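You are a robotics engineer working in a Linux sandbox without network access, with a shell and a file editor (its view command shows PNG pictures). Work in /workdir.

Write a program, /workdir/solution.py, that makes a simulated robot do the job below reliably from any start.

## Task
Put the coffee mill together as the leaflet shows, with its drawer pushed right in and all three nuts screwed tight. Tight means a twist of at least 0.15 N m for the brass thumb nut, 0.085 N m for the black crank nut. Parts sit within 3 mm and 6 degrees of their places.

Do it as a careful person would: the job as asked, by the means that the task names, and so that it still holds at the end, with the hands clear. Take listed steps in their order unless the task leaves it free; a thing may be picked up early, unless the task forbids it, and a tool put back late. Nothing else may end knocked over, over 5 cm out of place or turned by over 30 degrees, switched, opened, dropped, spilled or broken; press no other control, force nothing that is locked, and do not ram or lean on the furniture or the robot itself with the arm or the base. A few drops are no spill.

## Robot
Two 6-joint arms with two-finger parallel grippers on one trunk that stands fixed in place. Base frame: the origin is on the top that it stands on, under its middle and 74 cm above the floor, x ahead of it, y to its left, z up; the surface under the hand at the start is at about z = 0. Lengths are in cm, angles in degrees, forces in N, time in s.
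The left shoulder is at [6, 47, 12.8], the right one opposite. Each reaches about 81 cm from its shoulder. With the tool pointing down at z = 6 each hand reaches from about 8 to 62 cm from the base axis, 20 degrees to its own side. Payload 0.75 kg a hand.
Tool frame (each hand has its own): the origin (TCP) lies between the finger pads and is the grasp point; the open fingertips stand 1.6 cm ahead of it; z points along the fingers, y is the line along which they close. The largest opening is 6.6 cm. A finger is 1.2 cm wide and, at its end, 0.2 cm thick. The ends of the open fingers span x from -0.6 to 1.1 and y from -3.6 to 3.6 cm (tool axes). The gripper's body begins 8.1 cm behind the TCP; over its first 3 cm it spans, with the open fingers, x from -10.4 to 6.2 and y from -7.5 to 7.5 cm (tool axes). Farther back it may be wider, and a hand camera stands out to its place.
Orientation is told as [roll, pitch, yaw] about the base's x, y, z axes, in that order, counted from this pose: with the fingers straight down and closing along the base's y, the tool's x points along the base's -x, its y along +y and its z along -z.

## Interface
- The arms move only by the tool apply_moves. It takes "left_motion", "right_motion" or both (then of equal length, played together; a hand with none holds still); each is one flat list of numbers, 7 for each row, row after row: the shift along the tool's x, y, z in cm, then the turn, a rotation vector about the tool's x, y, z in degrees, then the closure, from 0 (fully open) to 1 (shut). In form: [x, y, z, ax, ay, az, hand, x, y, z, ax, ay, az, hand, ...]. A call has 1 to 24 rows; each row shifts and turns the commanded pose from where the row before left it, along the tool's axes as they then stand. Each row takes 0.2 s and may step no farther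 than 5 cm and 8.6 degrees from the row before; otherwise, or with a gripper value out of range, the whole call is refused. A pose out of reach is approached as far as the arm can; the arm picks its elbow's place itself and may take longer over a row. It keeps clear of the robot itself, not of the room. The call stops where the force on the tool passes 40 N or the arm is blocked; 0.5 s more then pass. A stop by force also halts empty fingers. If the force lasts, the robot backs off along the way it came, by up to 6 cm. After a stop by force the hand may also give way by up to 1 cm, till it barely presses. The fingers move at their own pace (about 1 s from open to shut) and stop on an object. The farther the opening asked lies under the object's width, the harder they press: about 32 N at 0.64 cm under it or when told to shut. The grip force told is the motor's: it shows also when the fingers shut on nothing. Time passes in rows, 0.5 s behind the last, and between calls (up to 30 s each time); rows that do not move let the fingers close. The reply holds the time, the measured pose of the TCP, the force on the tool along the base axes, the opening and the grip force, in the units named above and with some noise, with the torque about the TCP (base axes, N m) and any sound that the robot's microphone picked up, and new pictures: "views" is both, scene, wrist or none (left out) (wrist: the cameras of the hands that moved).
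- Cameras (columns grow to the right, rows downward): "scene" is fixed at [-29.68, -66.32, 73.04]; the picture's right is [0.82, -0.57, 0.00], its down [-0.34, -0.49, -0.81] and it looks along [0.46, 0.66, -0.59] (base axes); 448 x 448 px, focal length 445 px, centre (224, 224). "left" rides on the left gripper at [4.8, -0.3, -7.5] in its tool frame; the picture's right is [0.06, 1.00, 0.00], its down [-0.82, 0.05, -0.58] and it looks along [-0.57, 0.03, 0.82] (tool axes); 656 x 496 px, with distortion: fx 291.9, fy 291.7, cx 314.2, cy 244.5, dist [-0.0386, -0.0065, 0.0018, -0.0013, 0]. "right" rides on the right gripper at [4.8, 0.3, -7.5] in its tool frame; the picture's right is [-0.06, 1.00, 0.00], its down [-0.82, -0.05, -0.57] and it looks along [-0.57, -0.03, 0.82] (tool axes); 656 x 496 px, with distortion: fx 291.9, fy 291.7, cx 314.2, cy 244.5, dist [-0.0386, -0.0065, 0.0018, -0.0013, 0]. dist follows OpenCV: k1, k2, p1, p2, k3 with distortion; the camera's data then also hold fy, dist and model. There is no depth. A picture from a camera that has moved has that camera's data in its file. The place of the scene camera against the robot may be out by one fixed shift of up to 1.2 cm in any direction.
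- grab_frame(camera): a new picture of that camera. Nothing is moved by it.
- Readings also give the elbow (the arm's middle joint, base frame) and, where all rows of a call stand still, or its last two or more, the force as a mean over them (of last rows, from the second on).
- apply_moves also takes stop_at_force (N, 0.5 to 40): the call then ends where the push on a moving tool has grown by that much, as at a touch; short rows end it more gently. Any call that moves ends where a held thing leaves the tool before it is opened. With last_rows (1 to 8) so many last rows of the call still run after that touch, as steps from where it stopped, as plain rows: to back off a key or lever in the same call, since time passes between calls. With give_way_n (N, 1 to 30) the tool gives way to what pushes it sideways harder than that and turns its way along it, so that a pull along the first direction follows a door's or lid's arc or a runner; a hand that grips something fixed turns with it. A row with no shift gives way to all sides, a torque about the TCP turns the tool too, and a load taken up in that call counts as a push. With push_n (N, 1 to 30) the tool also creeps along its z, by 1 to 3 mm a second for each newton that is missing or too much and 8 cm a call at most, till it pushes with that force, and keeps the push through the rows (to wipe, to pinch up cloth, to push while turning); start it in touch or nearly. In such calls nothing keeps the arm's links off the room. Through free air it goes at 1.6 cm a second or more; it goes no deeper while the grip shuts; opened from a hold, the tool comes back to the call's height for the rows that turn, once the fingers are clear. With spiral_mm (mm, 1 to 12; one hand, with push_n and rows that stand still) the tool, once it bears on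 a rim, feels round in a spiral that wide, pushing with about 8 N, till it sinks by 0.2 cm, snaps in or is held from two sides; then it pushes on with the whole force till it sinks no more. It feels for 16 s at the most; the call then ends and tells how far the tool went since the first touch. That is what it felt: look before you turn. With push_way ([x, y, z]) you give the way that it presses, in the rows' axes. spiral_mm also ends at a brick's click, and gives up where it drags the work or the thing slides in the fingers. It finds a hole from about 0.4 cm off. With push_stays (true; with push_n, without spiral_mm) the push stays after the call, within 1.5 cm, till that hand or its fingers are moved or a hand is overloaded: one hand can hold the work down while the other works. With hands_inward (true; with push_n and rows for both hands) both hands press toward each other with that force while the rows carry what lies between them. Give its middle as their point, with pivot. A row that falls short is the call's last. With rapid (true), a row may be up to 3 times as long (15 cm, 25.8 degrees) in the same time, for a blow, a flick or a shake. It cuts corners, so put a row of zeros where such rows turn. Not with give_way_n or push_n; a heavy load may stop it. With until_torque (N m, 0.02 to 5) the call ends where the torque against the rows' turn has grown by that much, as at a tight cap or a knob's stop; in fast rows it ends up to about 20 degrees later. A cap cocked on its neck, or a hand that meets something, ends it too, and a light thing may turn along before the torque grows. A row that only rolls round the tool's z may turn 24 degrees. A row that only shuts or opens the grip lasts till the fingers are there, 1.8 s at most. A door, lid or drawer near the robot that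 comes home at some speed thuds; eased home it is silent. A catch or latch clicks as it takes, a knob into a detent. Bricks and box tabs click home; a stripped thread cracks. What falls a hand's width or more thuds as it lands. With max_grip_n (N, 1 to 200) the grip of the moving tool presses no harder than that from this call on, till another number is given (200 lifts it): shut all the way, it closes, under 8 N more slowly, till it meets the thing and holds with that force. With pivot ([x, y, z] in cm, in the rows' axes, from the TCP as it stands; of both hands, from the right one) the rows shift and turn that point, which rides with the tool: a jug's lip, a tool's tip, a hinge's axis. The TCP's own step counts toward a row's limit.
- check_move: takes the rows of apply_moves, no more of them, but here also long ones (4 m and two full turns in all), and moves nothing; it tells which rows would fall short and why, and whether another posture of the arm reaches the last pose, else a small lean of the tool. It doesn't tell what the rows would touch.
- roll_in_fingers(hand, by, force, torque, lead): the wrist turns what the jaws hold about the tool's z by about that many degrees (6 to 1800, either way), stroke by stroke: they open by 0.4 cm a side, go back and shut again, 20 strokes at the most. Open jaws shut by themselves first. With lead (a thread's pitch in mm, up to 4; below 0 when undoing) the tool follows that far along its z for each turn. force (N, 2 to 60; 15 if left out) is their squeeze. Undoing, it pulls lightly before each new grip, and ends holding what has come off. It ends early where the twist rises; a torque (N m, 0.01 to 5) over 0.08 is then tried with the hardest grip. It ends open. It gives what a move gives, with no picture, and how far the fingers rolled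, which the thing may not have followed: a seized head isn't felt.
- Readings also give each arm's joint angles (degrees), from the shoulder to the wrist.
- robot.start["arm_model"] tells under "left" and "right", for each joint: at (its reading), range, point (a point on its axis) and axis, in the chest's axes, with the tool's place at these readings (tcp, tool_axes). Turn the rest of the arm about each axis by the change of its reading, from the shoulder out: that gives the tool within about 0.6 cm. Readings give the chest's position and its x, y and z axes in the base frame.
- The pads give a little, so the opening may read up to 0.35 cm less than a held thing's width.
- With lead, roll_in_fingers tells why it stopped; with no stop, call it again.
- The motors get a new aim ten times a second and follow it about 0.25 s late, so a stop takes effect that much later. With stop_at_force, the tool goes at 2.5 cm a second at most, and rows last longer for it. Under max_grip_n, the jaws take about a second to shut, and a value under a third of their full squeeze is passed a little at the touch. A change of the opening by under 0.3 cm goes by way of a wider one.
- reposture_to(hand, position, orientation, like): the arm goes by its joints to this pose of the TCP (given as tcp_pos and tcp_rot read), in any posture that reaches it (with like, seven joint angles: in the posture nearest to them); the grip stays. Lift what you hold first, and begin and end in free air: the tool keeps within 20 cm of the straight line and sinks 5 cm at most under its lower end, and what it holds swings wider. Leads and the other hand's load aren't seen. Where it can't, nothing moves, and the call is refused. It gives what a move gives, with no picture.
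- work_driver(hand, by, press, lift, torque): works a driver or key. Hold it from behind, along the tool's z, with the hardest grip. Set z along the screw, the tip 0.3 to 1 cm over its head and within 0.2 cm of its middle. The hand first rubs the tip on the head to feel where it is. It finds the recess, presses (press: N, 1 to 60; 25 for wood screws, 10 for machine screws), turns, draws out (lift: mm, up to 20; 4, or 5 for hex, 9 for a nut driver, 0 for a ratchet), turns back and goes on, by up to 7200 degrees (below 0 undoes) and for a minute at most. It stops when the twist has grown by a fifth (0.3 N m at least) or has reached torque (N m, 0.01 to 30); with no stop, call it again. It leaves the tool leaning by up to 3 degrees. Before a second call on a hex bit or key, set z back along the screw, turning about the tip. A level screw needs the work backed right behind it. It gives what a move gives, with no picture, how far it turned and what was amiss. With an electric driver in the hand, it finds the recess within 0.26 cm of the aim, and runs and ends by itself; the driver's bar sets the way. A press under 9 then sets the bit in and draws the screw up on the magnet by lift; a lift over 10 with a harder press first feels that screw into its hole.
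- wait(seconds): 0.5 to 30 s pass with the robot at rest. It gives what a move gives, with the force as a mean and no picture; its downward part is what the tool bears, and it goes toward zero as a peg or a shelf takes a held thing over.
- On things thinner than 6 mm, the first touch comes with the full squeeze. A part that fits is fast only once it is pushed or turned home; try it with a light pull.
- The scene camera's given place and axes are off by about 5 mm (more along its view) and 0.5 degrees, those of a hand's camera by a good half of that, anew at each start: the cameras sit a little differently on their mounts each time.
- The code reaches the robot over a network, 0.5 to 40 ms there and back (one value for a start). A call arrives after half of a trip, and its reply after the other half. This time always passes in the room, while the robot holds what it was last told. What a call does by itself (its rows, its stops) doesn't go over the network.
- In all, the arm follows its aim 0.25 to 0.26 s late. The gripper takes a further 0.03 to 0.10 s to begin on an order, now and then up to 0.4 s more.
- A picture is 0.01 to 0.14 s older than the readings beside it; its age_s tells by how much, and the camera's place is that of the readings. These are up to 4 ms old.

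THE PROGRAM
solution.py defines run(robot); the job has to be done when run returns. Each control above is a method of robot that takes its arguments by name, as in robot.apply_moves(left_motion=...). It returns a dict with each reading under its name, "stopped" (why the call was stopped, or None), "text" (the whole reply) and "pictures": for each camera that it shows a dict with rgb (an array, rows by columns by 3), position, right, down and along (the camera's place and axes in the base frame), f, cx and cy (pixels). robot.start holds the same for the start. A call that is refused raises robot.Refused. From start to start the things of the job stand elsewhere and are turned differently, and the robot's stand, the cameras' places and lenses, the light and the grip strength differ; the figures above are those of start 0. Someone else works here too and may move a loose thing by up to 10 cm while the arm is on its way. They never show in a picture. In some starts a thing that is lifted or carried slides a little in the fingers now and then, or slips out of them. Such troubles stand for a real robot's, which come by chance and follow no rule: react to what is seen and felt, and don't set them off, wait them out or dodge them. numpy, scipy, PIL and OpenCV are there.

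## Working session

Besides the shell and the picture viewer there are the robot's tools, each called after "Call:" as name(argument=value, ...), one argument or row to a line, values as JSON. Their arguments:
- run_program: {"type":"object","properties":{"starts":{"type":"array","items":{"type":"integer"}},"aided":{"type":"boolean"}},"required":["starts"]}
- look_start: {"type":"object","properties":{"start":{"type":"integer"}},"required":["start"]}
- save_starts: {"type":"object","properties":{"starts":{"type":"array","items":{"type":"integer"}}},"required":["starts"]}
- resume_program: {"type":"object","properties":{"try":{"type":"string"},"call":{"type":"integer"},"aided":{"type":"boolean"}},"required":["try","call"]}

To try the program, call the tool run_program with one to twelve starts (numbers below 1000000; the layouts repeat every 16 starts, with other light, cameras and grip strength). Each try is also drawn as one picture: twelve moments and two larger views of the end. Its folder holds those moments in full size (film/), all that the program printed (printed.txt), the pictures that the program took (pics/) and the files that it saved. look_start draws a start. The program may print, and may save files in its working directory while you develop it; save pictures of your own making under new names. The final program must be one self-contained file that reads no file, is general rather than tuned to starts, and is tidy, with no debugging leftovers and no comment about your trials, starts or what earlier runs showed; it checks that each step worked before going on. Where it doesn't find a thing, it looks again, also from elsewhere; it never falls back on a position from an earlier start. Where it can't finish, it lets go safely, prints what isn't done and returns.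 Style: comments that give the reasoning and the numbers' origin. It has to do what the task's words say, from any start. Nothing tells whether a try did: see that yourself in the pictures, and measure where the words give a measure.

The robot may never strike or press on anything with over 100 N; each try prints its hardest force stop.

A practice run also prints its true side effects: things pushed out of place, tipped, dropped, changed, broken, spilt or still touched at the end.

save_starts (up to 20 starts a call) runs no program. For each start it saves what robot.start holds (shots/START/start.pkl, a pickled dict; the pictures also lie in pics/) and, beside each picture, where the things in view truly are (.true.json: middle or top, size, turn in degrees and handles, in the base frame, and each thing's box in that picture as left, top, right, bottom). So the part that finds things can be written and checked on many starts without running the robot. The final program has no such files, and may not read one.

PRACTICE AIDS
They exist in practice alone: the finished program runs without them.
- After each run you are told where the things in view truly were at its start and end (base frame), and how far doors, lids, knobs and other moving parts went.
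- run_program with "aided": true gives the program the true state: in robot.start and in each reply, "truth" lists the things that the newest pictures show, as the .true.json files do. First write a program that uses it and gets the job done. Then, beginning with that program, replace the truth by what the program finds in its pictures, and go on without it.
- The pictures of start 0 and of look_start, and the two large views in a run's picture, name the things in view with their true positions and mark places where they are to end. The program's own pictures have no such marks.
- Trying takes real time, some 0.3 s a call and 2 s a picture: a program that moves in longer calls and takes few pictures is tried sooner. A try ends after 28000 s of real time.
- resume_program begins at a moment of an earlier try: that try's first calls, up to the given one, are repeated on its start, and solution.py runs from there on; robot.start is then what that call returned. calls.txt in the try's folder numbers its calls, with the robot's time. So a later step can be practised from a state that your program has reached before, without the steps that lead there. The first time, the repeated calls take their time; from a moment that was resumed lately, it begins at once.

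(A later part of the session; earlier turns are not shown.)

View /workdir/tmp/m.png

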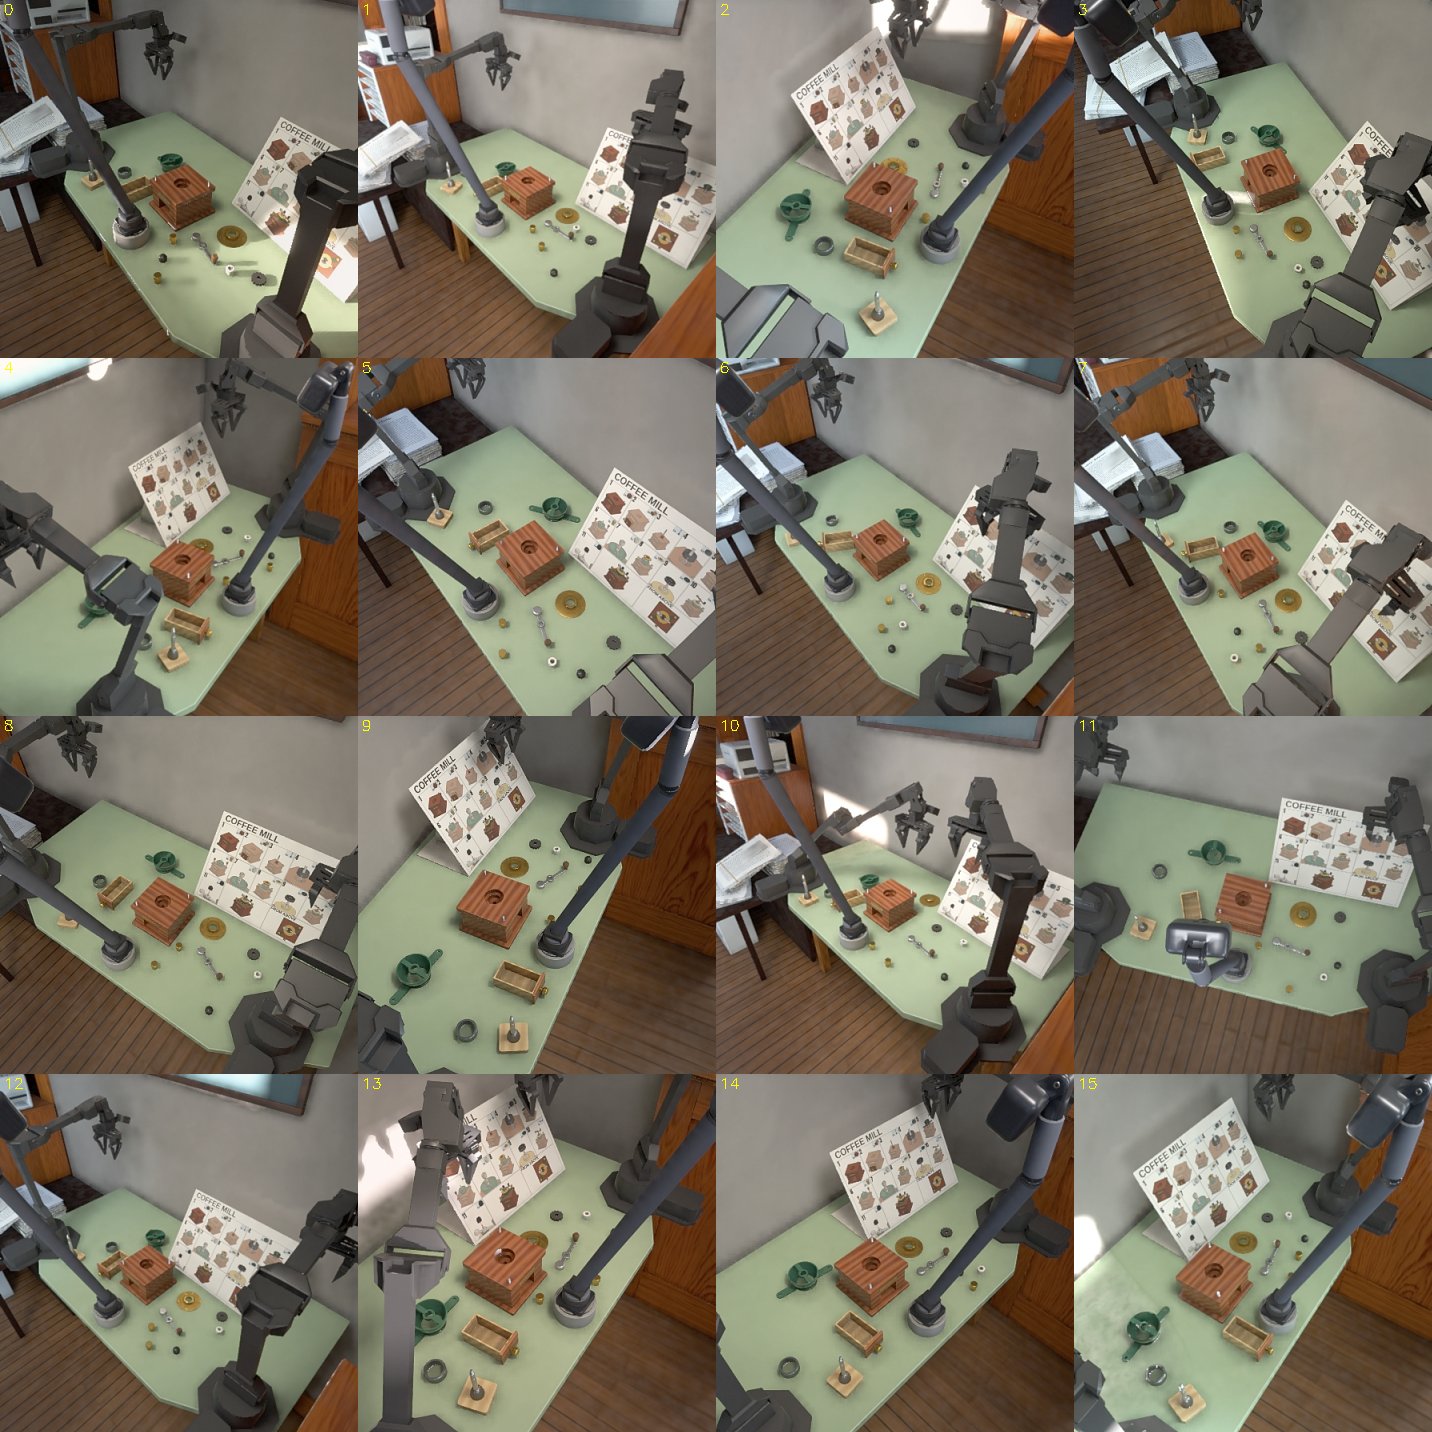

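```bash
cd /workdir; wc -l src/*.py; cat src/a_geo.py src/c_arm.py
```

```text
  219 src/a_geo.py
  155 src/b_vis.py
  373 src/c_arm.py
   88 src/d_parts.py
  223 src/e_find.py
  116 src/f_cell.py
  193 src/g_hand.py
  491 src/h_mill.py
 1858 total
"""Put the coffee mill together with two soft arms and their hand cameras.

The arms' readings are some degrees and millimetres off, and the parts fit to within a millimetre.
So every part is placed by sight: the outlines of the mill and of the held part are fitted in one and
the same picture, which gives the one's place against the other whatever the arm's errors are.

Units are cm, degrees and N.  A pose is a 4 x 4 matrix.
"""
import itertools
from collections import namedtuple

import cv2
import numpy as np
from scipy.spatial import cKDTree


# ------------------------------------------------------------------------------------------ geometry

inv = np.linalg.inv
norm = np.linalg.norm


def unit(v):
    v = np.asarray(v, float)
    return v / (norm(v, axis=-1, keepdims=True) + 1e-12)


def rot(vector):
    return cv2.Rodrigues(np.radians(np.asarray(vector, float)))[0]


def rotvec(pose):
    sine = (pose[[2, 0, 1], [1, 2, 0]] - pose[[1, 2, 0], [2, 0, 1]]) / 2
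    if norm(sine) < 1e-3 and pose[0, 0] + pose[1, 1] + pose[2, 2] > 2:  # OpenCV rounds tiny turns to none
        return np.degrees(sine)
    return np.degrees(cv2.Rodrigues(pose[:3, :3])[0].ravel())


def frame(point=(0, 0, 0), turn=(0, 0, 0)):
    """A pose from a point and a rotation matrix or rotation vector."""
    pose = np.eye(4)
    pose[:3, 3] = point
    pose[:3, :3] = turn if np.ndim(turn) == 2 else rot(turn)
    return pose


def twist(six):
    return frame(six[:3], six[3:6])


def flat(x, y, yaw=0.0, z=0.0):
    return frame((x, y, z), (0, 0, yaw))


def raised(pose, height):
    return frame((0, 0, height)) @ pose


def apply(pose, points):
    return np.asarray(points) @ pose[:3, :3].T + pose[:3, 3]


def gap(goal, pose):
    """Shift and turn that lead from pose to goal, along the axes that both are given in."""
    return np.concatenate([goal[:3, 3] - pose[:3, 3], rotvec(goal[:3, :3] @ pose[:3, :3].T)])


def between(start, end, share):
    step = gap(end, start) * share
    return frame(start[:3, 3] + step[:3], rot(step[3:]) @ start[:3, :3])


def bearing(start, end):
    return np.degrees(np.arctan2(end[1] - start[1], end[0] - start[0]))


def yaw_of(pose):
    return np.degrees(np.arctan2(pose[1, 0] - pose[0, 1], pose[0, 0] + pose[1, 1]))


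def tilt_of(pose):
    return np.degrees(np.arccos(np.clip(pose[2, 2], -1, 1)))


def wrap(angle, period=360):
    return (angle + period / 2) % period - period / 2


UP = np.array([0.0, 0, 1])
FINGERS_DOWN = np.diag([-1.0, 1, -1])


def hand_pose(point, yaw, lean=0.0):
    """The tool at a point, fingers down.  A lean below 0 points them away from the camera's side."""
    return frame(point, rot((0, 0, yaw)) @ rot((0, lean, 0)) @ FINGERS_DOWN)


# -------------------------------------------------------------------------------------------- shapes
# A solid is a loft: a stack of loops with equally many points, running up its outside.

def loop(radius, z, centre=(0, 0), n=36):
    angle = np.arange(n) * 2 * np.pi / n
    return np.column_stack([centre[0] + radius * np.cos(angle), centre[1] + radius * np.sin(angle),
                            np.full(n, float(z))])


def hexagon(across, z, n=36):
    """With a flat facing the x axis."""
    return loop(across / 2 / np.cos(np.radians(wrap(np.arange(n) * 360 / n, 60))), z, n=n)


def notched(radius, depth, z):
    """With twelve notches, one of them on the x axis."""
    return loop(radius - depth * (np.arange(36) % 3 == 0), z)


def square(half, corner, z, n=36):
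    angle = np.radians(np.arange(4)[:, None] * 90 + np.linspace(0, 90, n // 4)).ravel()
    signs = np.repeat([[1, 1], [-1, 1], [-1, -1], [1, -1]], n // 4, axis=0)
    rim = signs * (half - corner) + corner * np.column_stack([np.cos(angle), np.sin(angle)])
    return np.column_stack([rim, np.full(n, float(z))])


def rect(x0, x1, y0, y1, z):
    return np.array([[x1, y1, z], [x0, y1, z], [x0, y0, z], [x1, y0, z]], float)


def capped(*loops):
    return np.array([loops[0] * 0 + loops[0].mean(0), *loops, loops[-1] * 0 + loops[-1].mean(0)])


def ring(*loops):
    return np.array([*loops, loops[0]])


def turned(profile, centre=(0, 0), n=36):
    return [loop(radius, z, centre, n) for radius, z in profile]


def box(x0, x1, y0, y1, z0, z1):
    return capped(rect(x0, x1, y0, y1, z0), rect(x0, x1, y0, y1, z1))


def along_x(loft):
    """Lays a loft's z along -x, so that its x points up."""
    return loft @ rot((0, -90, 0)).T


class Shape:
    """Solids as triangles, as samples along their edges (for outlines) and as a cloud (for clearance)."""

    def __init__(self, *lofts, pitch=0.1):
        self.lofts = lofts
        self.corners = corners = np.concatenate([loft.reshape(-1, 3) for loft in lofts])
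        triangles, edges, first = [], [], 0
        for loft in lofts:
            rows, n = loft.shape[:2]
            here = first + np.arange(rows * n).reshape(rows, n)
            first += rows * n
            beside = np.roll(here, -1, 1)
            a, b, c, d = here[:-1], beside[:-1], beside[1:], here[1:]
            faces = unit(np.cross(corners[c] - corners[a], corners[d] - corners[b]))
            triangles += [np.stack(t, -1).reshape(-1, 3) for t in ((a, b, c), (a, c, d))]
            for ends, other in ((b, np.roll(faces, 1, 0)), (d, np.roll(faces, 1, 1))):
                edges.append((a.ravel(), ends.ravel(), other.reshape(-1, 3), faces.reshape(-1, 3)))
        triangles = np.concatenate(triangles)
        a, b, c = np.moveaxis(corners[triangles], 1, 0)
        area = norm(np.cross(b - a, c - a), axis=1) / 2
        self.triangles = triangles[area > 1e-7]

        # A Kronecker sequence spreads the cloud evenly over the surface: about one point per 0.3 cm^2.
        k = np.arange(np.clip(int(area.sum() / 0.3), 200, 3500)) + 0.5
        face = np.searchsorted(np.cumsum(area), k / len(k) * area.sum())
        u, v = np.sqrt(k * 0.7549 % 1)[:, None], (k * 0.5698 % 1)[:, None]
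        self.cloud = a[face] * (1 - u) + b[face] * u * (1 - v) + c[face] * u * v
        self.bounds = np.array([corners.min(0), corners.max(0)])

        start, end, side1, side2 = (np.concatenate(column) for column in zip(*edges))
        length, bend = norm(corners[start] - corners[end], axis=1), (side1 * side2).sum(1)
        count = np.where((length > 1e-5) & (bend < 0.9999), np.maximum(1, np.round(length / pitch)), 0).astype(int)
        edge = np.repeat(np.arange(len(count)), count)
        share = (np.arange(len(edge)) - np.repeat(np.cumsum(count) - count, count) + 0.5) / count[edge]
        self.ends, self.share = (start[edge], end[edge]), share[:, None]
        self.points = corners[start[edge]] * (1 - self.share) + corners[end[edge]] * self.share
        self.tangents = unit(corners[end[edge]] - corners[start[edge]])
        self.sides = side1[edge], side2[edge]
        self.outward = unit(side1[edge] + side2[edge])
        self.sharp = bend[edge] < np.cos(np.radians(28))  # gentler bends are the facets of a round

    def outline(self, pose, others=()):
        """The edge samples that a camera sees (pose: in its axes), and which of them end a face's view."""
        to_eye = inv(pose)[:3, 3] - self.points
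        faces1, faces2 = ((side * to_eye).sum(1) > 0 for side in self.sides)
        index = np.flatnonzero((faces1 != faces2) | (self.sharp & faces1 & faces2))
        lifted = apply(pose, self.points[index] + 0.015 * self.outward[index])
        seen = lifted[:, 2] > 1
        for shape, where in (*others, (self, pose)):
            seen[seen] = ~shape.hides(where, lifted[seen])
        return index[seen], (faces1 != faces2)[index[seen]]

    def hides(self, pose, points):
        """Which of these points lie behind the shape; both are given in a camera's axes."""
        corners, hidden = apply(pose, self.corners), np.zeros(len(points), bool)
        # Only points within the shape's bounds in the picture need the test against each triangle.
        rays, span = (p[:, :2] / np.maximum(p[:, 2:], 1e-3) for p in (points, corners))
        near = np.flatnonzero(((rays > span.min(0)) & (rays < span.max(0))).all(1) & (points[:, 2] > corners[:, 2].min()))
        if len(near):
            a, b, c = np.moveaxis(corners[self.triangles], 1, 0)
            normal = np.cross(b - a, c - a)
            depth = (normal * a).sum(1)
            front = depth < 0
            points = points[near].astype(np.float32)
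            covered = points @ normal[front].T.astype(np.float32) < depth[front].astype(np.float32)
            for p, q in ((a, b), (b, c), (c, a)):
                covered &= points @ np.cross(p[front], q[front]).T.astype(np.float32) <= 0
            hidden[near] = covered.any(1)
        return hidden


# ------------------------------------------------------------------------------------------ the arms

OPEN = 6.6  # the largest opening
FINGERTIP = 1.58  # ahead of the TCP


class FingerEdges:
    """The edges of the open fingers that the hand's own camera sees, as measured in its pictures."""

    def __init__(self, width):
        lines = np.array([[(0.8, 0, 1.576), (-0.02, 0, 1.576), (0, -1, 0)],  # from, to, outward
                          [(0.882, 0.21, 1.5), (1.767, 2.224, -3), (1, 0, 0)],
                          [(-0.196, 0.018, 1.394), (-2.341, 0.618, -4.5), (-1, -1, 0)],
                          [(0.93, 0.76, -4.31), (0.779, 0.637, -3.416), (-1, 0, 0)]])
        lines[:, :2, 1] += width / 2
        start, end, self.outward = np.repeat(np.concatenate([lines, lines * [1, -1, 1]]), 24, axis=0).swapaxes(0, 1)
        self.points = start + (end - start) * np.tile((np.arange(24) + 0.5) / 24, 8)[:, None]
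        self.tangents = unit(end - start)

    def outline(self, pose, others=()):
        return np.arange(len(self.points)), np.ones(len(self.points), bool)


def finger_solids(width):
    """Both fingers, slightly too thick, for what they hide from the camera."""
    blade = capped(rect(-3.16, 2.46, 0.74, 3.36, -6.5), rect(-0.19, 0.96, -0.06, 0.24, 1.64))
    bulge = np.array([(1.85, -3.7), (2.3, -4), (2.75, -4.6), (2.85, -5.3), (2.6, -6), (3.2, -7.2), (0, -7.2), (0, -3.7)])
    root = capped(*(np.insert(bulge, 1, y, axis=1) for y in (0.55, 2.6)))
    one = [loft + [0, width / 2, 0] for loft in (blade, root)]
    return Shape(*one, *((loft * [1, -1, 1])[:, ::-1] for loft in one), pitch=9)


def hand_boxes(width):
    """Boxes (low corner, high corner) round the hand in tool axes, measured in the other hand's pictures."""
    y = width / 2
    finger = np.array([[(-0.45, y, 0.8), (1.05, y + 0.55, 1.6)], [(-0.75, y, 0), (1.2, y + 0.9, 0.8)],
                       [(-1.6, y + 0.15, -2.3), (1.65, y + 1.8, 0)], [(-2.9, y + 0.4, -8.1), (2.9, y + 2.7, -2.3)]])
    body = np.array([[(-2.4, -7.5, -10.5), (2.4, 7.5, -8.1)],  # the rail
                     [(-3.5, -3, -11), (6.2, 3, -8.1)],  # the links that drive the fingers
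                     [(-10.6, -2.4, -14.5), (-3, 2.4, -9.6)],  # the housing that stands out
                     [(-3.3, -3.3, -23.5), (3.3, 3.3, -10.5)]])  # the wrist
    return np.concatenate([finger, np.sort(finger * [1, -1, 1], axis=1), body])


def box_distance(boxes, points):
    """The least distance from the boxes to the points; below 0 where a point is inside."""
    if not len(points):
        return 99.0
    beyond = np.abs(points[:, None] - boxes.mean(1)) - (boxes[:, 1] - boxes[:, 0]) / 2
    return float((norm(np.maximum(beyond, 0), axis=-1) + np.minimum(beyond.max(-1), 0)).min())


def lowest(boxes, pose):
    """The height of the boxes' lowest corner."""
    return (boxes * pose[2, :3]).min(1).sum(1).min() + pose[2, 3]


def distance_to(cloud, boxes, pose, enough):
    """The least distance from boxes to a cloud (a k-d tree), but no more than enough."""
    middles, radii = apply(pose, boxes.mean(1)), norm(boxes[:, 1] - boxes[:, 0], axis=1) / 2
    back = inv(pose)
    for k in np.flatnonzero(cloud.query(middles, distance_upper_bound=radii.max() + enough)[0] < radii + enough):
        near = cloud.data[cloud.query_ball_point(middles[k], radii[k] + max(enough, 0))]
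        enough = min(enough, box_distance(boxes[k:k + 1], apply(back, near)))
    return enough


class Trouble(Exception):
    """A step did not work; it may be worth another try."""


class Arm:
    """One arm.  Its methods take and give true poses: its readings, corrected by `errors`."""

    JOINTS = [0, 1, 3, 4, 5, 6]  # of the seven readings, the third is no joint

    def __init__(self, robot, name):
        self.robot, self.name, start = robot, name, robot.start
        model, chest = start["arm_model"][name], np.array(start["chest position"])
        self.zero, self.limits, self.hinges, axes = (np.array(model[key], float)[self.JOINTS]
                                                     for key in ("at", "range", "point", "axis"))
        self.hinges, self.axes = self.hinges + chest, unit(axes)
        self.spins = np.zeros((6, 4, 4))  # each joint's turn is the exponential of this matrix times its angle
        self.spins[:, :3, :3] = np.cross(np.eye(3), self.axes[:, None])
        self.spins[:, :3, 3] = np.cross(self.hinges, self.axes)
        left, _, right = np.linalg.svd(np.transpose(model["tool_axes"]))
        self.zero_tool = frame(model["tcp"] + chest, left @ right)
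        self.side = np.sign(self.hinges[0, 1])
        self.errors = np.zeros(9)  # what to add to the six joint readings, and a shift of the whole arm
        self.lead = np.zeros(6)  # how far each joint's aim lies ahead of the joint
        self.closure = 0.0
        self.held = self.grasp = None  # the part in the hand, and its pose in tool axes
        self.read(start)

        # The camera sits some millimetres off its told place.  The open fingers show by how much.
        view = View(start["pictures"][name])
        self.told_mount = inv(self.reading) @ view.told

        def mount(x):
            return frame(x[:3]) @ self.told_mount @ frame(turn=x[3:])

        edges = FingerEdges(self.width)
        fit = best_fit(lambda: [Outline(view, edges, lambda x: inv(mount(x)), step=dark_inside)],
                       0.4 * np.vstack([np.zeros(6), np.eye(6)[:2], -np.eye(6)[:2]]), [0.3] * 3 + [0.2] * 3,
                       (14, 8, 5, 3, 2, 1, 0.7), enough=0.85)
        self.mount, self.mount_score = mount(fit.x), fit.score

    # Kinematics

    def chain(self, joints):
        """The tool's pose as it would be read at these joint angles, its Jacobian, and the joints' places."""
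        angles = np.radians(joints - self.zero)[:, None, None]
        turns = np.eye(4) + np.sin(angles) * self.spins + (1 - np.cos(angles)) * self.spins @ self.spins
        links = np.array(list(itertools.accumulate(turns, np.matmul)))
        places = (links[:, :3, :3] @ self.hinges[..., None])[..., 0] + links[:, :3, 3]
        axes = (links[:, :3, :3] @ self.axes[..., None])[..., 0]
        pose = links[-1] @ self.zero_tool
        return pose, np.vstack([np.radians(np.cross(axes, pose[:3, 3] - places)).T, axes.T]), places

    def unchain(self, pose, joints):
        """Joint angles for a pose as it would be read, by Newton's method; None if it is out of reach."""
        joints = np.array(joints, float)
        for _ in range(14):
            here, slopes, _ = self.chain(joints)
            left = gap(pose, here)
            if np.abs(left).max() < 2e-3:
                return joints
            step = np.linalg.solve(slopes.T @ slopes + 1e-6 * np.eye(6), slopes.T @ left)
            joints += step * min(1, 45 / np.abs(step).max())
        return None

    def refined(self, pose, joints):
        """Joint angles from the reading of the tool's pose, which is finer than their own."""
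        finer = self.unchain(pose, joints)
        return joints if finer is None else finer

    def tool_at(self, joints, errors=None):
        errors = self.errors if errors is None else errors
        return frame(errors[6:]) @ self.chain(joints + errors[:6])[0]

    def joints_for(self, pose, near=None):
        """Joint readings for a true pose; None where the arm can't or shouldn't go.

        A new plan (near: None) leaves 3 degrees more to spare, for the corrections that will follow.
        """
        spare = 3 if near is None else 0
        if near is None:  # elbow up, facing the pose, and rolled about right
            near = np.array([bearing(self.hinges[0], pose[:2, 3]) * self.axes[0, 2], 10, 80, 0, 90, 0])
            here, slopes, _ = self.chain(near)
            near[5] = np.clip(gap(pose, here)[3:] @ slopes[3:, 5], -145, 145)
        joints = self.unchain(frame(-self.errors[6:]) @ pose, near + self.errors[:6])
        if joints is None:
            return None
        joints -= self.errors[:6]
        joints[5] = near[5] + wrap(joints[5] - near[5]) if abs(near[5]) < 150 else wrap(joints[5])
        # Furniture stands close behind the shoulders: leaning back by over 32 degrees meets it.
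        # An elbow (straight at 11 degrees) or a wrist within 10 degrees of straight is near a singularity.
        low = np.maximum(self.limits[:, 0] + 2, [-180, -30, 21, -100, 10 if near[4] > 0 else -180, -180])
        high = np.minimum(self.limits[:, 1] - 2, [180, 180, 180, 100, 180 if near[4] > 0 else -10, 180])
        fits = (joints > np.minimum(low + spare, near - 0.3)) & (joints < np.maximum(high - spare, near + 0.3))
        return joints if fits.all() else None

    @property
    def tool(self):
        return self.tool_at(self.joints)

    @property
    def wound(self):
        """The last joint's angle, counted about the tool's z: the way that tightens a nut."""
        return self.joints[5] * np.sign(self.axes[5] @ self.zero_tool[:3, 2])

    def read(self, reply):
        roll, pitch, yaw = map(rot, np.diag(reply[self.name + "_tcp_rot"]))
        self.reading = frame(reply[self.name + "_tcp_pos"], yaw @ pitch @ roll @ FINGERS_DOWN)
        self.joints = self.refined(self.reading, np.array(reply[self.name + "_joint angles"])[self.JOINTS])
        self.width, self.squeeze = reply[self.name + "_width"], reply[self.name + "_finger_force"]
        self.force = np.array(reply[self.name + "_wrist_force"])
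        self.torque = np.array(reply[self.name + "_ft_torque"])

    def look(self):
        view = View(self.robot.grab_frame(camera=self.name)["pictures"][self.name])
        view.arm, view.joints = self, self.refined(view.told @ inv(self.told_mount), self.joints)
        view.pose = self.tool_at(view.joints) @ self.mount
        view.fingers = [(finger_solids(self.width), inv(self.mount))]
        return view

    # Motion

    def slack(self):
        """How far a joint's aim must lead before friction lets it move; the shoulder's grows with reach."""
        reach = norm(self.reading[:2, 3] - self.hinges[0, :2])
        return np.array([0.12, 0.2 + 0.012 * reach, 0.45, 0.12, 0.27, 0.13])

    def rows(self, path):
        """The steps (shift and turn) from each of a list of joint angles to the next."""
        poses = [self.chain(joints)[0] for joints in path]
        return [gap(inv(a) @ b, np.eye(4)) for a, b in zip(poses, poses[1:])]

    def motion(self, rows):
        return {self.name + "_motion": [float(value) for row in rows for value in (*row, self.closure)]}

    def allows(self, path):
        """Asks the robot whether it would follow a path; near its own body it would swerve."""
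        path = np.array([self.joints, *path])
        along = np.r_[0, np.cumsum(np.abs(np.diff(path, axis=0)).max(1) + 1e-6)]
        even = np.column_stack([np.interp(np.linspace(0, along[-1], 25), along, joint) for joint in path.T])
        return "short" not in self.robot.check_move(**self.motion(self.rows(even)))["text"]

    def play(self, rows, **options):
        """Plays rows with the present closure.  Returns why they stopped, or None."""
        for first in range(0, len(rows), 24):
            self.reply = self.robot.apply_moves(**self.motion(rows[first:first + 24]), **options)
            self.read(self.reply)
            if self.reply["stopped"] or "out of reach" in self.reply["text"]:
                self.lead = np.zeros(6)  # a stop sets the aim to where the arm is
                return self.reply["stopped"] or f"the {self.name} arm falls short of its way"
        return None

    def follow(self, path, pace=1.0, wiggle=0.0):
        """Goes through a list of joint angles, with each joint's aim leading by what friction takes.

        The last joint may wiggle to and fro meanwhile, by so many degrees, once in eight rows.
        """
        before, slack = self.joints, self.slack()
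        aims, last = [before + self.lead], before
        for joints in path:
            # Rows of 3 cm and 7 degrees at a pace of 1.  Joints that are there already get no lead.
            sizes = np.abs(self.rows(np.linspace(last, joints, 5))).reshape(4, 2, 3)
            count = int(np.ceil(4 * (norm(sizes, axis=2) / [3, 7]).max() / pace))
            way = np.clip((joints - last) / 0.06, -1, 1)
            aims += list(np.linspace(last, joints, max(count, 1) + 1)[1:] + slack * way)
            last = joints
        aims = np.array(aims)
        aims[:, 5] += wiggle * np.sin(np.linspace(0, 2 * np.pi * (len(aims) // 8), len(aims)))
        stopped = self.play(self.rows([*aims, aims[-1]]))  # the last row lets the arm come to rest
        if not stopped:
            # A joint that has moved trails by just the slack, one that hasn't by no more than that.
            # Each call's aim scatters by some 0.1 degrees, so a short move is not believed in full.
            self.lead, moved = aims[-1] - self.joints, self.joints - before
            slack, sure = self.slack(), np.clip(np.abs(moved) / 0.1 - 0.5, 0, 1)
            trail = sure * slack * np.where(way == 0, np.sign(moved), np.sign(way))
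            trail += (1 - sure) * np.clip(self.lead, -slack, slack)
            self.lead += (trail - self.lead) * min(1, 0.6 + np.abs(moved).max() / 10)
        return stopped

    def line(self, start, end, joints):
        """Joint angles along a straight line, from joints (at start) on; None if it leaves the reach."""
        size, path = gap(end, start), [joints]
        for share in np.linspace(0, 1, 2 + int(max(norm(size[:3]) / 2.9, norm(size[3:]) / 6.9)))[1:]:
            path.append(self.joints_for(between(start, end, share), path[-1]))
            if path[-1] is None:
                return None
        return path[1:]

    def slide(self, goal, **options):
        """Goes straight to a pose.  Returns why it stopped, or None."""
        path = self.line(self.tool, goal, self.joints)
        if path is None:
            raise Trouble(f"the {self.name} arm can't go straight to {goal[:3, 3].round(1)}")
        return self.follow(path, **options)

    def glide(self, goal, until, step=0.3, back=UP):
        """Nears goal along a line, till a distance is left, in steps that each correct the last.

        Joints that keep moving one way trail steadily, so this ends within about 0.5 mm of the line;
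        correcting on the spot makes them reverse, and is out by up to 3 mm.  False if it is held up.
        """
        missed, left = [], (self.tool - goal)[:3, 3] @ back
        while left > until + 0.1:
            before, stride = left, (left - until) / np.ceil((left - until) / step)
            if self.slide(frame(back * (left - stride)) @ goal, pace=0.5):
                return False
            left = (self.tool - goal)[:3, 3] @ back
            missed = missed + [stride - before + left] if before - left < 0.4 * stride else []
            if len(missed) > 1 and sum(missed) > 0.55:  # friction alone can swallow up to 0.5 cm
                return False
        return True

    def press(self, force, distance=0.0, turn=0.0, **options):
        """Creeps down, for about a distance at most, till it pushes with a force; it may turn its load meanwhile."""
        tool, joints = self.tool, self.joints
        down = inv(self.reading)[:3, :3] @ -UP
        rows = [np.zeros(6)] * int(np.clip(4 + distance / 0.2, 4, 24))  # it creeps about 0.2 cm in a row
        if turn:
            axis, path = frame((tool @ self.grasp)[:3, 3]), [joints]
            for angle in np.linspace(0, turn, 23)[1:]:
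                step = self.joints_for(axis @ flat(0, 0, angle) @ inv(axis) @ tool, path[-1])
                path.append(path[-1] if step is None else step)
            rows = self.rows(path) + rows[:2]
        self.play(rows, push_n=force, push_way=down.tolist(), **options)
        self.lead = np.zeros(6) if self.reply["stopped"] else self.slack() * np.clip((self.joints - joints) / 0.3, -1, 1)

    def roll(self, angle, advance=0.0, **options):
        """Turns the last joint alone, after a small advance along the fingers.  Returns why it stopped, or None."""
        count = max(1, int(np.ceil(abs(angle) / 22)))
        rows = [np.array([0, 0, advance, 0, 0, 0])] * bool(advance) + [np.array([0, 0, 0, 0, 0, angle / count])] * count
        return self.play(rows + [np.zeros(6)], **options)

    def grip(self, width, force=200):
        """Opens or shuts the fingers toward a width.  A force of 200 sets no limit."""
        self.closure = float(np.clip(1 - width / OPEN, 0, 1))
        return self.play([np.zeros(6)], max_grip_n=force)

    # Keeping clear

    def clearance(self, pose, cloud, width=None, enough=3.0):
        """The hand's least distance to a cloud and, but for the fingertips, to the table."""
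        boxes = hand_boxes(self.width if width is None else width)
        return distance_to(cloud, boxes, pose, min(enough, lowest(boxes[[2, 3, 6, 7, 8, 9, 10, 11]], pose)))

    def room(self, path, cloud):
        """The least distance that hand, load and forearm keep along a path, up to 2 cm."""
        least = 2.0
        for start, end in zip(path, path[1:]):
            for joints in np.linspace(start, end, 1 + int(np.ceil(np.abs(end - start).max() / 3))):
                pose, _, places = self.chain(joints + self.errors[:6])
                pose = frame(self.errors[6:]) @ pose
                forearm = cloud.query(np.linspace(places[2], places[4], 6), distance_upper_bound=6)[0].min()
                least = self.clearance(pose, cloud, enough=min(least, pose[2, 3] - 1.6, forearm - 4))  # 8 cm wide
                if self.held:
                    load, where = self.held.shape.bounds[None], pose @ self.grasp
                    least = distance_to(cloud, load, where, min(least, lowest(load, where)))
                if least < 0.4:
                    return least
        return least

    def rest_pose(self):
        """Well to the arm's own side, clear of the other arm's work."""
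        return hand_pose((30, 41 * self.side, 21), -14 * self.side)

    def rise(self, pose, joints):
        """Joint angles straight above a pose, every 3 cm, as far as the arm reaches."""
        steps = [joints]
        while len(steps) < 8 and steps[-1] is not None:
            steps.append(self.joints_for(raised(pose, 3 * len(steps)), steps[-1]))
        return [step for step in steps if step is not None]

    def route(self, goal, cloud, near=None):
        """A clear path to goal: straight up, across in the joints' own arcs, straight down; or None."""
        joints = self.joints_for(goal, near)
        if joints is None:
            return None
        ups, downs = self.rise(self.tool, self.joints), self.rise(goal, joints)
        rooms = [[self.room([step, step], cloud) for step in steps] for steps in (ups, downs)]
        vias = [[]] + [[self.joints_for(hand_pose((23, 27 * self.side, z), -50 * self.side))] for z in (18, 27)]
        # Low ways are short and gentle on what may fall: each 3 cm of height must gain 0.5 cm of room.
        choices = itertools.product(range(len(ups)), range(len(downs)), range(3))
        best, merit = None, -np.inf
        for cost, up, down, via in sorted((max(up, down) / 4 + (up + down) / 8 + via, up, down, via)
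                                          for up, down, via in choices):
            needed = max(0.4, merit + cost)
            if min(rooms[0][up], rooms[1][down]) > needed:
                room = self.room([ups[up], *vias[via], downs[down]], cloud)
                path = ups[1:up + 1] + vias[via] + downs[down::-1]
                if room > needed and self.allows(path):
                    best, merit = path, room - cost
        return best

    def travel(self, goal, cloud, path=None, near=None):
        path = path or self.route(goal, cloud, near)
        if path is None:
            raise Trouble(f"the {self.name} arm has no clear way to {goal[:3, 3].round(1)}")
        stopped = self.follow(path)
        if stopped:
            raise Trouble(stopped)

    def viewpoint(self, target, distance, yaw, lean=0.0, above=22):
        """The tool pose that shows a target at a distance, so many degrees above the picture's middle."""
        pose = hand_pose((0, 0, 0), yaw, lean)
        spot = distance * np.array([0, -np.sin(np.radians(above)), np.cos(np.radians(above))])
        return frame(np.asarray(target) - apply(pose @ self.mount, spot)) @ pose
```

```bash
cd /workdir; cat src/d_parts.py src/f_cell.py
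```

```text
# ----------------------------------------------------------------------------------------- the parts
# Sizes were measured in close pictures.  Each part's origin is the middle of its underside.

TOP = 10.0  # the case's top face; its front faces its own -x
STUDS = ((-5.6, 5.6), (5.6, -5.6))
FRONT, FLOOR = -6.42, 1.0  # the case's front face and the floor of the drawer's opening

CASE = Shape(
    capped(square(7.5, 0.4, 0), square(7.5, 0.4, 0.93), square(-FRONT, 0, FLOOR),
           square(-FRONT, 0, 8.7), square(7.1, 0.4, 8.7), square(7.1, 0.4, TOP),
           *turned([(2.5, TOP), (2.5, 8.6), (1.7, 8.6), (1.7, 7.4), (0.45, 7.4), (0.45, 6.4)])),
    box(FRONT - 0.002, -6, -2.9, 2.9, FLOOR, 5.5),  # only the rim of the opening
    box(FRONT - 0.03, -6, -3.12, 3.12, 6.65, 8),  # the name plate
    *(capped(*turned([(0.24, TOP), (0.24, 11.7)], stud, 12)) for stud in STUDS), pitch=0.2)

DRAWER = Shape(  # origin: behind the front plate
    capped(rect(0, 10.5, -2.8, 2.8, 0), rect(0, 10.5, -2.8, 2.8, 4.25),
           rect(0.4, 10.1, -2.4, 2.4, 4.25), rect(0.4, 10.1, -2.4, 2.4, 0.4)),
    box(-0.5, 0, -3.3, 3.3, 0, 4.7),
    along_x(capped(*turned([(0.45, 0.5), (0.45, 1.3), (0.9, 1.55), (0.9, 2.35), (0.75, 2.5)], (2.35, 0), 24))), pitch=0.15)

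SPINDLE = Shape(
    capped(*turned([(0.4, 0), (0.4, 1.1), (1.54, 1.1), (1.33, 2.3), (0.83, 3.7), (0.52, 3.7), (0.52, 8.9)]),
           hexagon(0.91, 8.9), hexagon(0.91, 10.7), *turned([(0.3, 10.9), (0.3, 11.75), (0.2, 11.85)])))
BLOCK = Shape(capped(square(3.2, 0.5, 0), square(3.2, 0.5, 1.8)), pitch=0.15)

BURR = Shape(ring(*turned([(1.88, 0), (2.27, 0), (2.4, 0.13), (2.4, 2.05), (2.25, 2.2), (1.88, 2.2)])))

EAR_RIM = np.where((loop(1, 0, n=24)[:, :1] < -0.01) & [True, False, False], 3, loop(1.09, 0, (7.92, 0), 24))
EAR = [ring(loop(0.38, 0, (7.92, 0), 24), EAR_RIM, EAR_RIM + [0, 0, 0.42], loop(0.38, 0.42, (7.92, 0), 24)),
       box(-0.58, 0.58, 1.05, 3.9, 3.5, 3.998)]
HOPPER = Shape(  # the ears lie along x, the bridge along y
    ring(*turned([(2.48, 0), (3.35, 0), (3.35, 0.48), (2.88, 0.48), (3.2, 1.3), (3.7, 2.2), (4.02, 3.1), (4.2, 4),
                  (3.89, 4), (3.4, 2.2), (2.48, 0.4)])),
    ring(*turned([(0.86, 2.8), (1.3, 2.8), (1.3, 4), (0.86, 4)])),
    *EAR, *(loft * [-1, -1, 1] for loft in EAR), pitch=0.12)

THUMB_NUT = Shape(capped(*turned([(0.8, 0), (0.8, 1.3), (1.03, 1.5), (1.03, 2.4), (0.89, 2.65)])))
BUSH = Shape(ring(*turned([(0.56, 0), (0.75, 0), (0.75, 0.8), (1.1, 0.8), (1.1, 1.89), (0.99, 2), (0.56, 2)])))
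COVER = Shape(ring(*turned([(1.14, 0), (4.3, 0), (4.3, 0.23), (1.7, 0.32), (1.7, 1.11), (1.61, 1.2), (1.14, 1.2)], n=48)))
COLLAR = Shape(ring(hexagon(0.98, 0), notched(1.94, 0.24, 0), notched(1.94, 0.24, 0.9), hexagon(0.98, 0.9)))
CRANK = Shape(  # the knob lies toward +x
    ring(hexagon(0.98, 0), loop(1.1, 0), loop(1.1, 0.93), hexagon(0.98, 0.93)),
    box(0.9, 6.8, -0.43, 0.43, 0, 0.45), box(-3.7, -0.9, -0.43, 0.43, 0, 0.45),
    capped(*turned([(1.27, 0), (1.27, 1.1), (1.05, 1.3)], (-3.8, 0))),
    capped(*turned([(0.52, 0.45), (0.6, 1), (0.94, 1.9), (0.96, 2.4), (0.65, 3.08)], (6.24, 0), 24)))
CRANK_NUT = Shape(capped(*turned([(1.12, 0), (1.12, 1), (0.99, 1.4), (0.75, 1.7), (0.42, 1.91), (0.1, 2)])))

# The leaflet stands on an easel, facing its own -x; the robot's mast stands at the base's origin.
LEAFLET = Shape(capped(rect(0, 19.3, -21, 21, 0), rect(13, 14, -21, 21, 26.5)), pitch=0.5)
MAST = Shape(capped(*turned([(4.8, 0), (4.8, 4.2), (3.4, 4.2), (3.3, 10)]), loop(2.7, 12, (-1.2, 0)),
                    loop(2.4, 50, (-13.5, 0))), pitch=9)  # with the margin that check_move shows the robot to keep
ARM_FOOT = Shape(capped(*turned([(10.6, 0), (10.6, 1.2), (6, 1.2), (6, 8), (5, 8), (5, 16)], n=18)), pitch=9)
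KEEP_OUT = Shape(capped(*turned([(9.6, 0), (9.6, 15)])), pitch=9)  # what the robot keeps clear round each foot
WALL = Shape(box(51.5, 51.6, -25, 55, 0, 45), pitch=9)  # the table, 60 cm deep, stands against it


# How a part is held: its width there, the place of the fingertips in the part's axes, the hand's yaws
# against it, and how far toward the camera the part lies on the pads (0.35: their middle; 0: the roll axis).
Grip = namedtuple("Grip", "width point yaws ahead", defaults=(range(-180, 180, 15), 0.35))


class Thing:
    """Something on the table.  It is sought by its colour, in a map of the table at the height `level`.

    period is the least turn after which it looks the same; 0 for round things.
    """

    def __init__(self, name, shape, colour=None, level=0.0, period=0, grip=None):
        self.name, self.shape, self.colour, self.level, self.period = name, shape, colour, level, period
        self.grip = grip
        self.pose = None  # on the table; None while unknown, held or mounted
        self.last_seen = np.array([15.0, 0.0])

    def hold(self, yaw, lean=0):
        """The tool's pose in the part's axes."""
        return hand_pose(self.grip.point, yaw, lean) @ frame((-self.grip.ahead, 0, -FINGERTIP))

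    def aim(self, hold, tool):
        """The tool's pose for a hold, as near to its present heading as the thing's pattern allows."""
        step = {0: 1, 60: 30}.get(self.period, self.period)
        return self.pose @ flat(0, 0, step * np.round(yaw_of(inv(self.pose) @ tool @ inv(hold)) / step)) @ hold

    def alike(self, pose):
        """The poses in which it looks the same as in this one."""
        return [pose @ flat(0, 0, yaw) for yaw in range(0, 360, self.period or 15)]


# ------------------------------------------------------------------------------- what stands where

class Cell:
    """The two arms and all that is known about the table."""

    def __init__(self, robot):
        self.robot = robot
        self.arms = self.left, self.right = Arm(robot, "left"), Arm(robot, "right")
        # The case is too wide for the hand, which pinches the wood between its bore and an edge of its top.
        self.case = Thing("case", CASE, period=90, grip=Grip(4.65, (0, 4.8, TOP - 1), (0, 180)))
        self.leaflet = Thing("leaflet", LEAFLET, "any", 0.3)
        self.hopper = Thing("hopper", HOPPER, "green", 0.4, 180, Grip(2.6, (0, 0, 3), (90, -90, 75, 105, -75, -105)))
        self.drawer = Thing("drawer", DRAWER, "beech", 2, 360, Grip(5.6, (2, 0, 2.3), (0,)))
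        self.block = Thing("spindle block", BLOCK, "beech", 1.5, 90)
        self.spindle = Thing("spindle", SPINDLE, "steel", 1, 60, Grip(1.04, (0, 0, 5.9)))
        self.cover = Thing("cover", COVER, "brass", 0.2, 0, Grip(3.4, (0, 0, 0.5)))
        self.crank = Thing("crank", CRANK, "steel", 0.4, 360, Grip(2.2, (0, 0, 0.25), (0, 180, 15, -15, 165, -165), 0.15))
        self.burr = Thing("ring burr", BURR, "black", 2.1, 0, Grip(4.8, (0, 0, 1.1)))
        self.collar = Thing("collar", COLLAR, "black", 0.6, 60, Grip(3.7, (0, 0, 0.2), range(-165, 180, 30), 0.15))
        self.crank_nut = Thing("crank nut", CRANK_NUT, "black", 1, 0, Grip(2.24, (0, 0, 0.25), ahead=0.1))
        self.bush = Thing("bush", BUSH, "white", 1.7, 0, Grip(2.2, (0, 0, 1.05)))
        self.thumb_nuts = [Thing("thumb nut", THUMB_NUT, "brass", 2, 0, Grip(2.06, (0, 0, 1.1), ahead=0)) for _ in STUDS]
        # Large things are sought first: their knobs and bosses could pass for the small ones.
        self.loose = [self.hopper, self.drawer, self.block, self.spindle, self.cover, self.crank, self.burr,
                      self.collar, self.crank_nut, self.bush, *self.thumb_nuts]
        self.mounted = {}  # part: its pose in the case's axes
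        self.surveyed = False

    def on_case(self, case=None, but=()):
        case = self.case.pose if case is None else case
        return [(part.shape, case @ pose) for part, pose in self.mounted.items() if part not in but]

    def known(self, but=()):
        """(shape, pose) of everything whose place is known."""
        things = [thing for thing in (self.case, self.leaflet, *self.loose) if thing.pose is not None and thing not in but]
        return [(MAST, frame()), *((ARM_FOOT, flat(*arm.hinges[0, :2])) for arm in self.arms),
                *((thing.shape, thing.pose) for thing in things), *self.on_case(but=but)]

    def cloud(self, but=()):
        """Points on everything that a hand must keep clear of."""
        points = [apply(pose, shape.cloud) for shape, pose in self.known(but)] + [WALL.cloud]
        points += [apply(flat(*arm.hinges[0, :2]), KEEP_OUT.cloud) for arm in self.arms]
        if not self.surveyed:  # parts are under 13 cm high, and the leaflet stands at the far side
            points += [Shape(box(-6, 45, -40, 40, 12, 13), box(38, 55, -55, 8, 0, 27), pitch=9).cloud]
        return cKDTree(np.concatenate(points), leafsize=32, balanced_tree=False)

    def rest(self, arm):
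        if norm((arm.tool - arm.rest_pose())[:3, 3]) > 2:
            arm.travel(arm.rest_pose(), self.cloud())

    def other(self, arm):
        return self.right if arm is self.left else self.left

    def nearest_arm(self, pose):
        return min(self.arms, key=lambda arm: norm(arm.hinges[0] - pose[:3, 3]))

    def view_from(self, arm, target, distance, yaw, lean=0, above=22):
        """A picture of a target, from as near the wanted side as the arm can get; None if it can't."""
        cloud = self.cloud()
        for turn, more in itertools.product((0, 20, -20, 45, -45), (0, 7, -7, 15, -15)):
            pose = arm.viewpoint(target, distance, yaw + turn, lean + more, above)
            path = arm.clearance(pose, cloud) > 1.5 and arm.route(pose, cloud)
            if path:
                arm.travel(pose, cloud, path)
                return arm.look()
        return None

    def tour(self, arm, stops, turn=0):
        """Pictures from a list of stops given for the left arm; the right arm's are their mirror image."""
        self.rest(self.other(arm))
        views = [self.view_from(arm, (x, y * arm.side, z), distance, (yaw + turn) * arm.side, lean, above)
                 for (x, y, z), distance, yaw, lean, above in stops]
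        return [view for view in views if view]

    def survey(self):
        """Finds the case, learns the arms' errors from it, and finds the parts."""
        # target, distance, yaw, lean, degrees above the picture's middle
        middle = [((19, 0, TOP), 23, -70, 0, 12), ((19, 0, TOP), 20, -10, 0, 10), ((19, 0, TOP), 20, -135, 0, 8)]
        views, sightings = [], []
        for arm in self.arms:
            for turn in (0, 25, -25):
                new = self.tour(arm, middle, turn)
                views += new
                sightings += filter(None, map(discover_case, new))
                if sum(fit.view.arm is arm for fit in sightings) >= 3:
                    break
            else:
                raise Trouble(f"the {arm.name} hand's camera does not find the case")
            views += self.tour(arm, self.SIDE_STOPS)
        sightings = face_case(sightings)
        self.case.pose, misfits = calibrate(sightings)
        while misfits.max() > 4 and len(sightings) > 4:  # one that disagrees is a wrong fit
            del sightings[misfits.argmax()]
            self.case.pose, misfits = calibrate(sightings)
        for view in views:
            view.pose = view.arm.tool_at(view.joints) @ view.arm.mount
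        search = Search(views, self.known())
        self.leaflet.pose = likely_places(search.evidence(self.leaflet), LEAFLET, range(-20, 21, 4), 1)[0][1]
        search.account_for(LEAFLET, self.leaflet.pose)
        self.surveyed = True
        self.identify(search, [thing for thing in self.loose if thing is not self.spindle])

    SIDE_STOPS = [((6, 12, 0), 30, -100, 0, 22), ((7, 22, 0), 28, -170, 0, 22), ((20, 20, 0), 30, -170, 0, 24),
                  ((5, 30, 0), 28, -100, 14, 24), ((20, 30, 0), 29, -60, 10, 24), ((32, 16, 0), 31, -20, 0, 24)]

    def identify(self, search, things):
        for thing in things:
            fit = search.find(thing)
            thing.pose = fit.pose if fit else None
            if fit:
                search.account_for(thing.shape, thing.pose)
            if fit and thing is self.block:
                self.spindle.pose = raised(thing.pose, 0.7)
                search.account_for(SPINDLE, self.spindle.pose)
```

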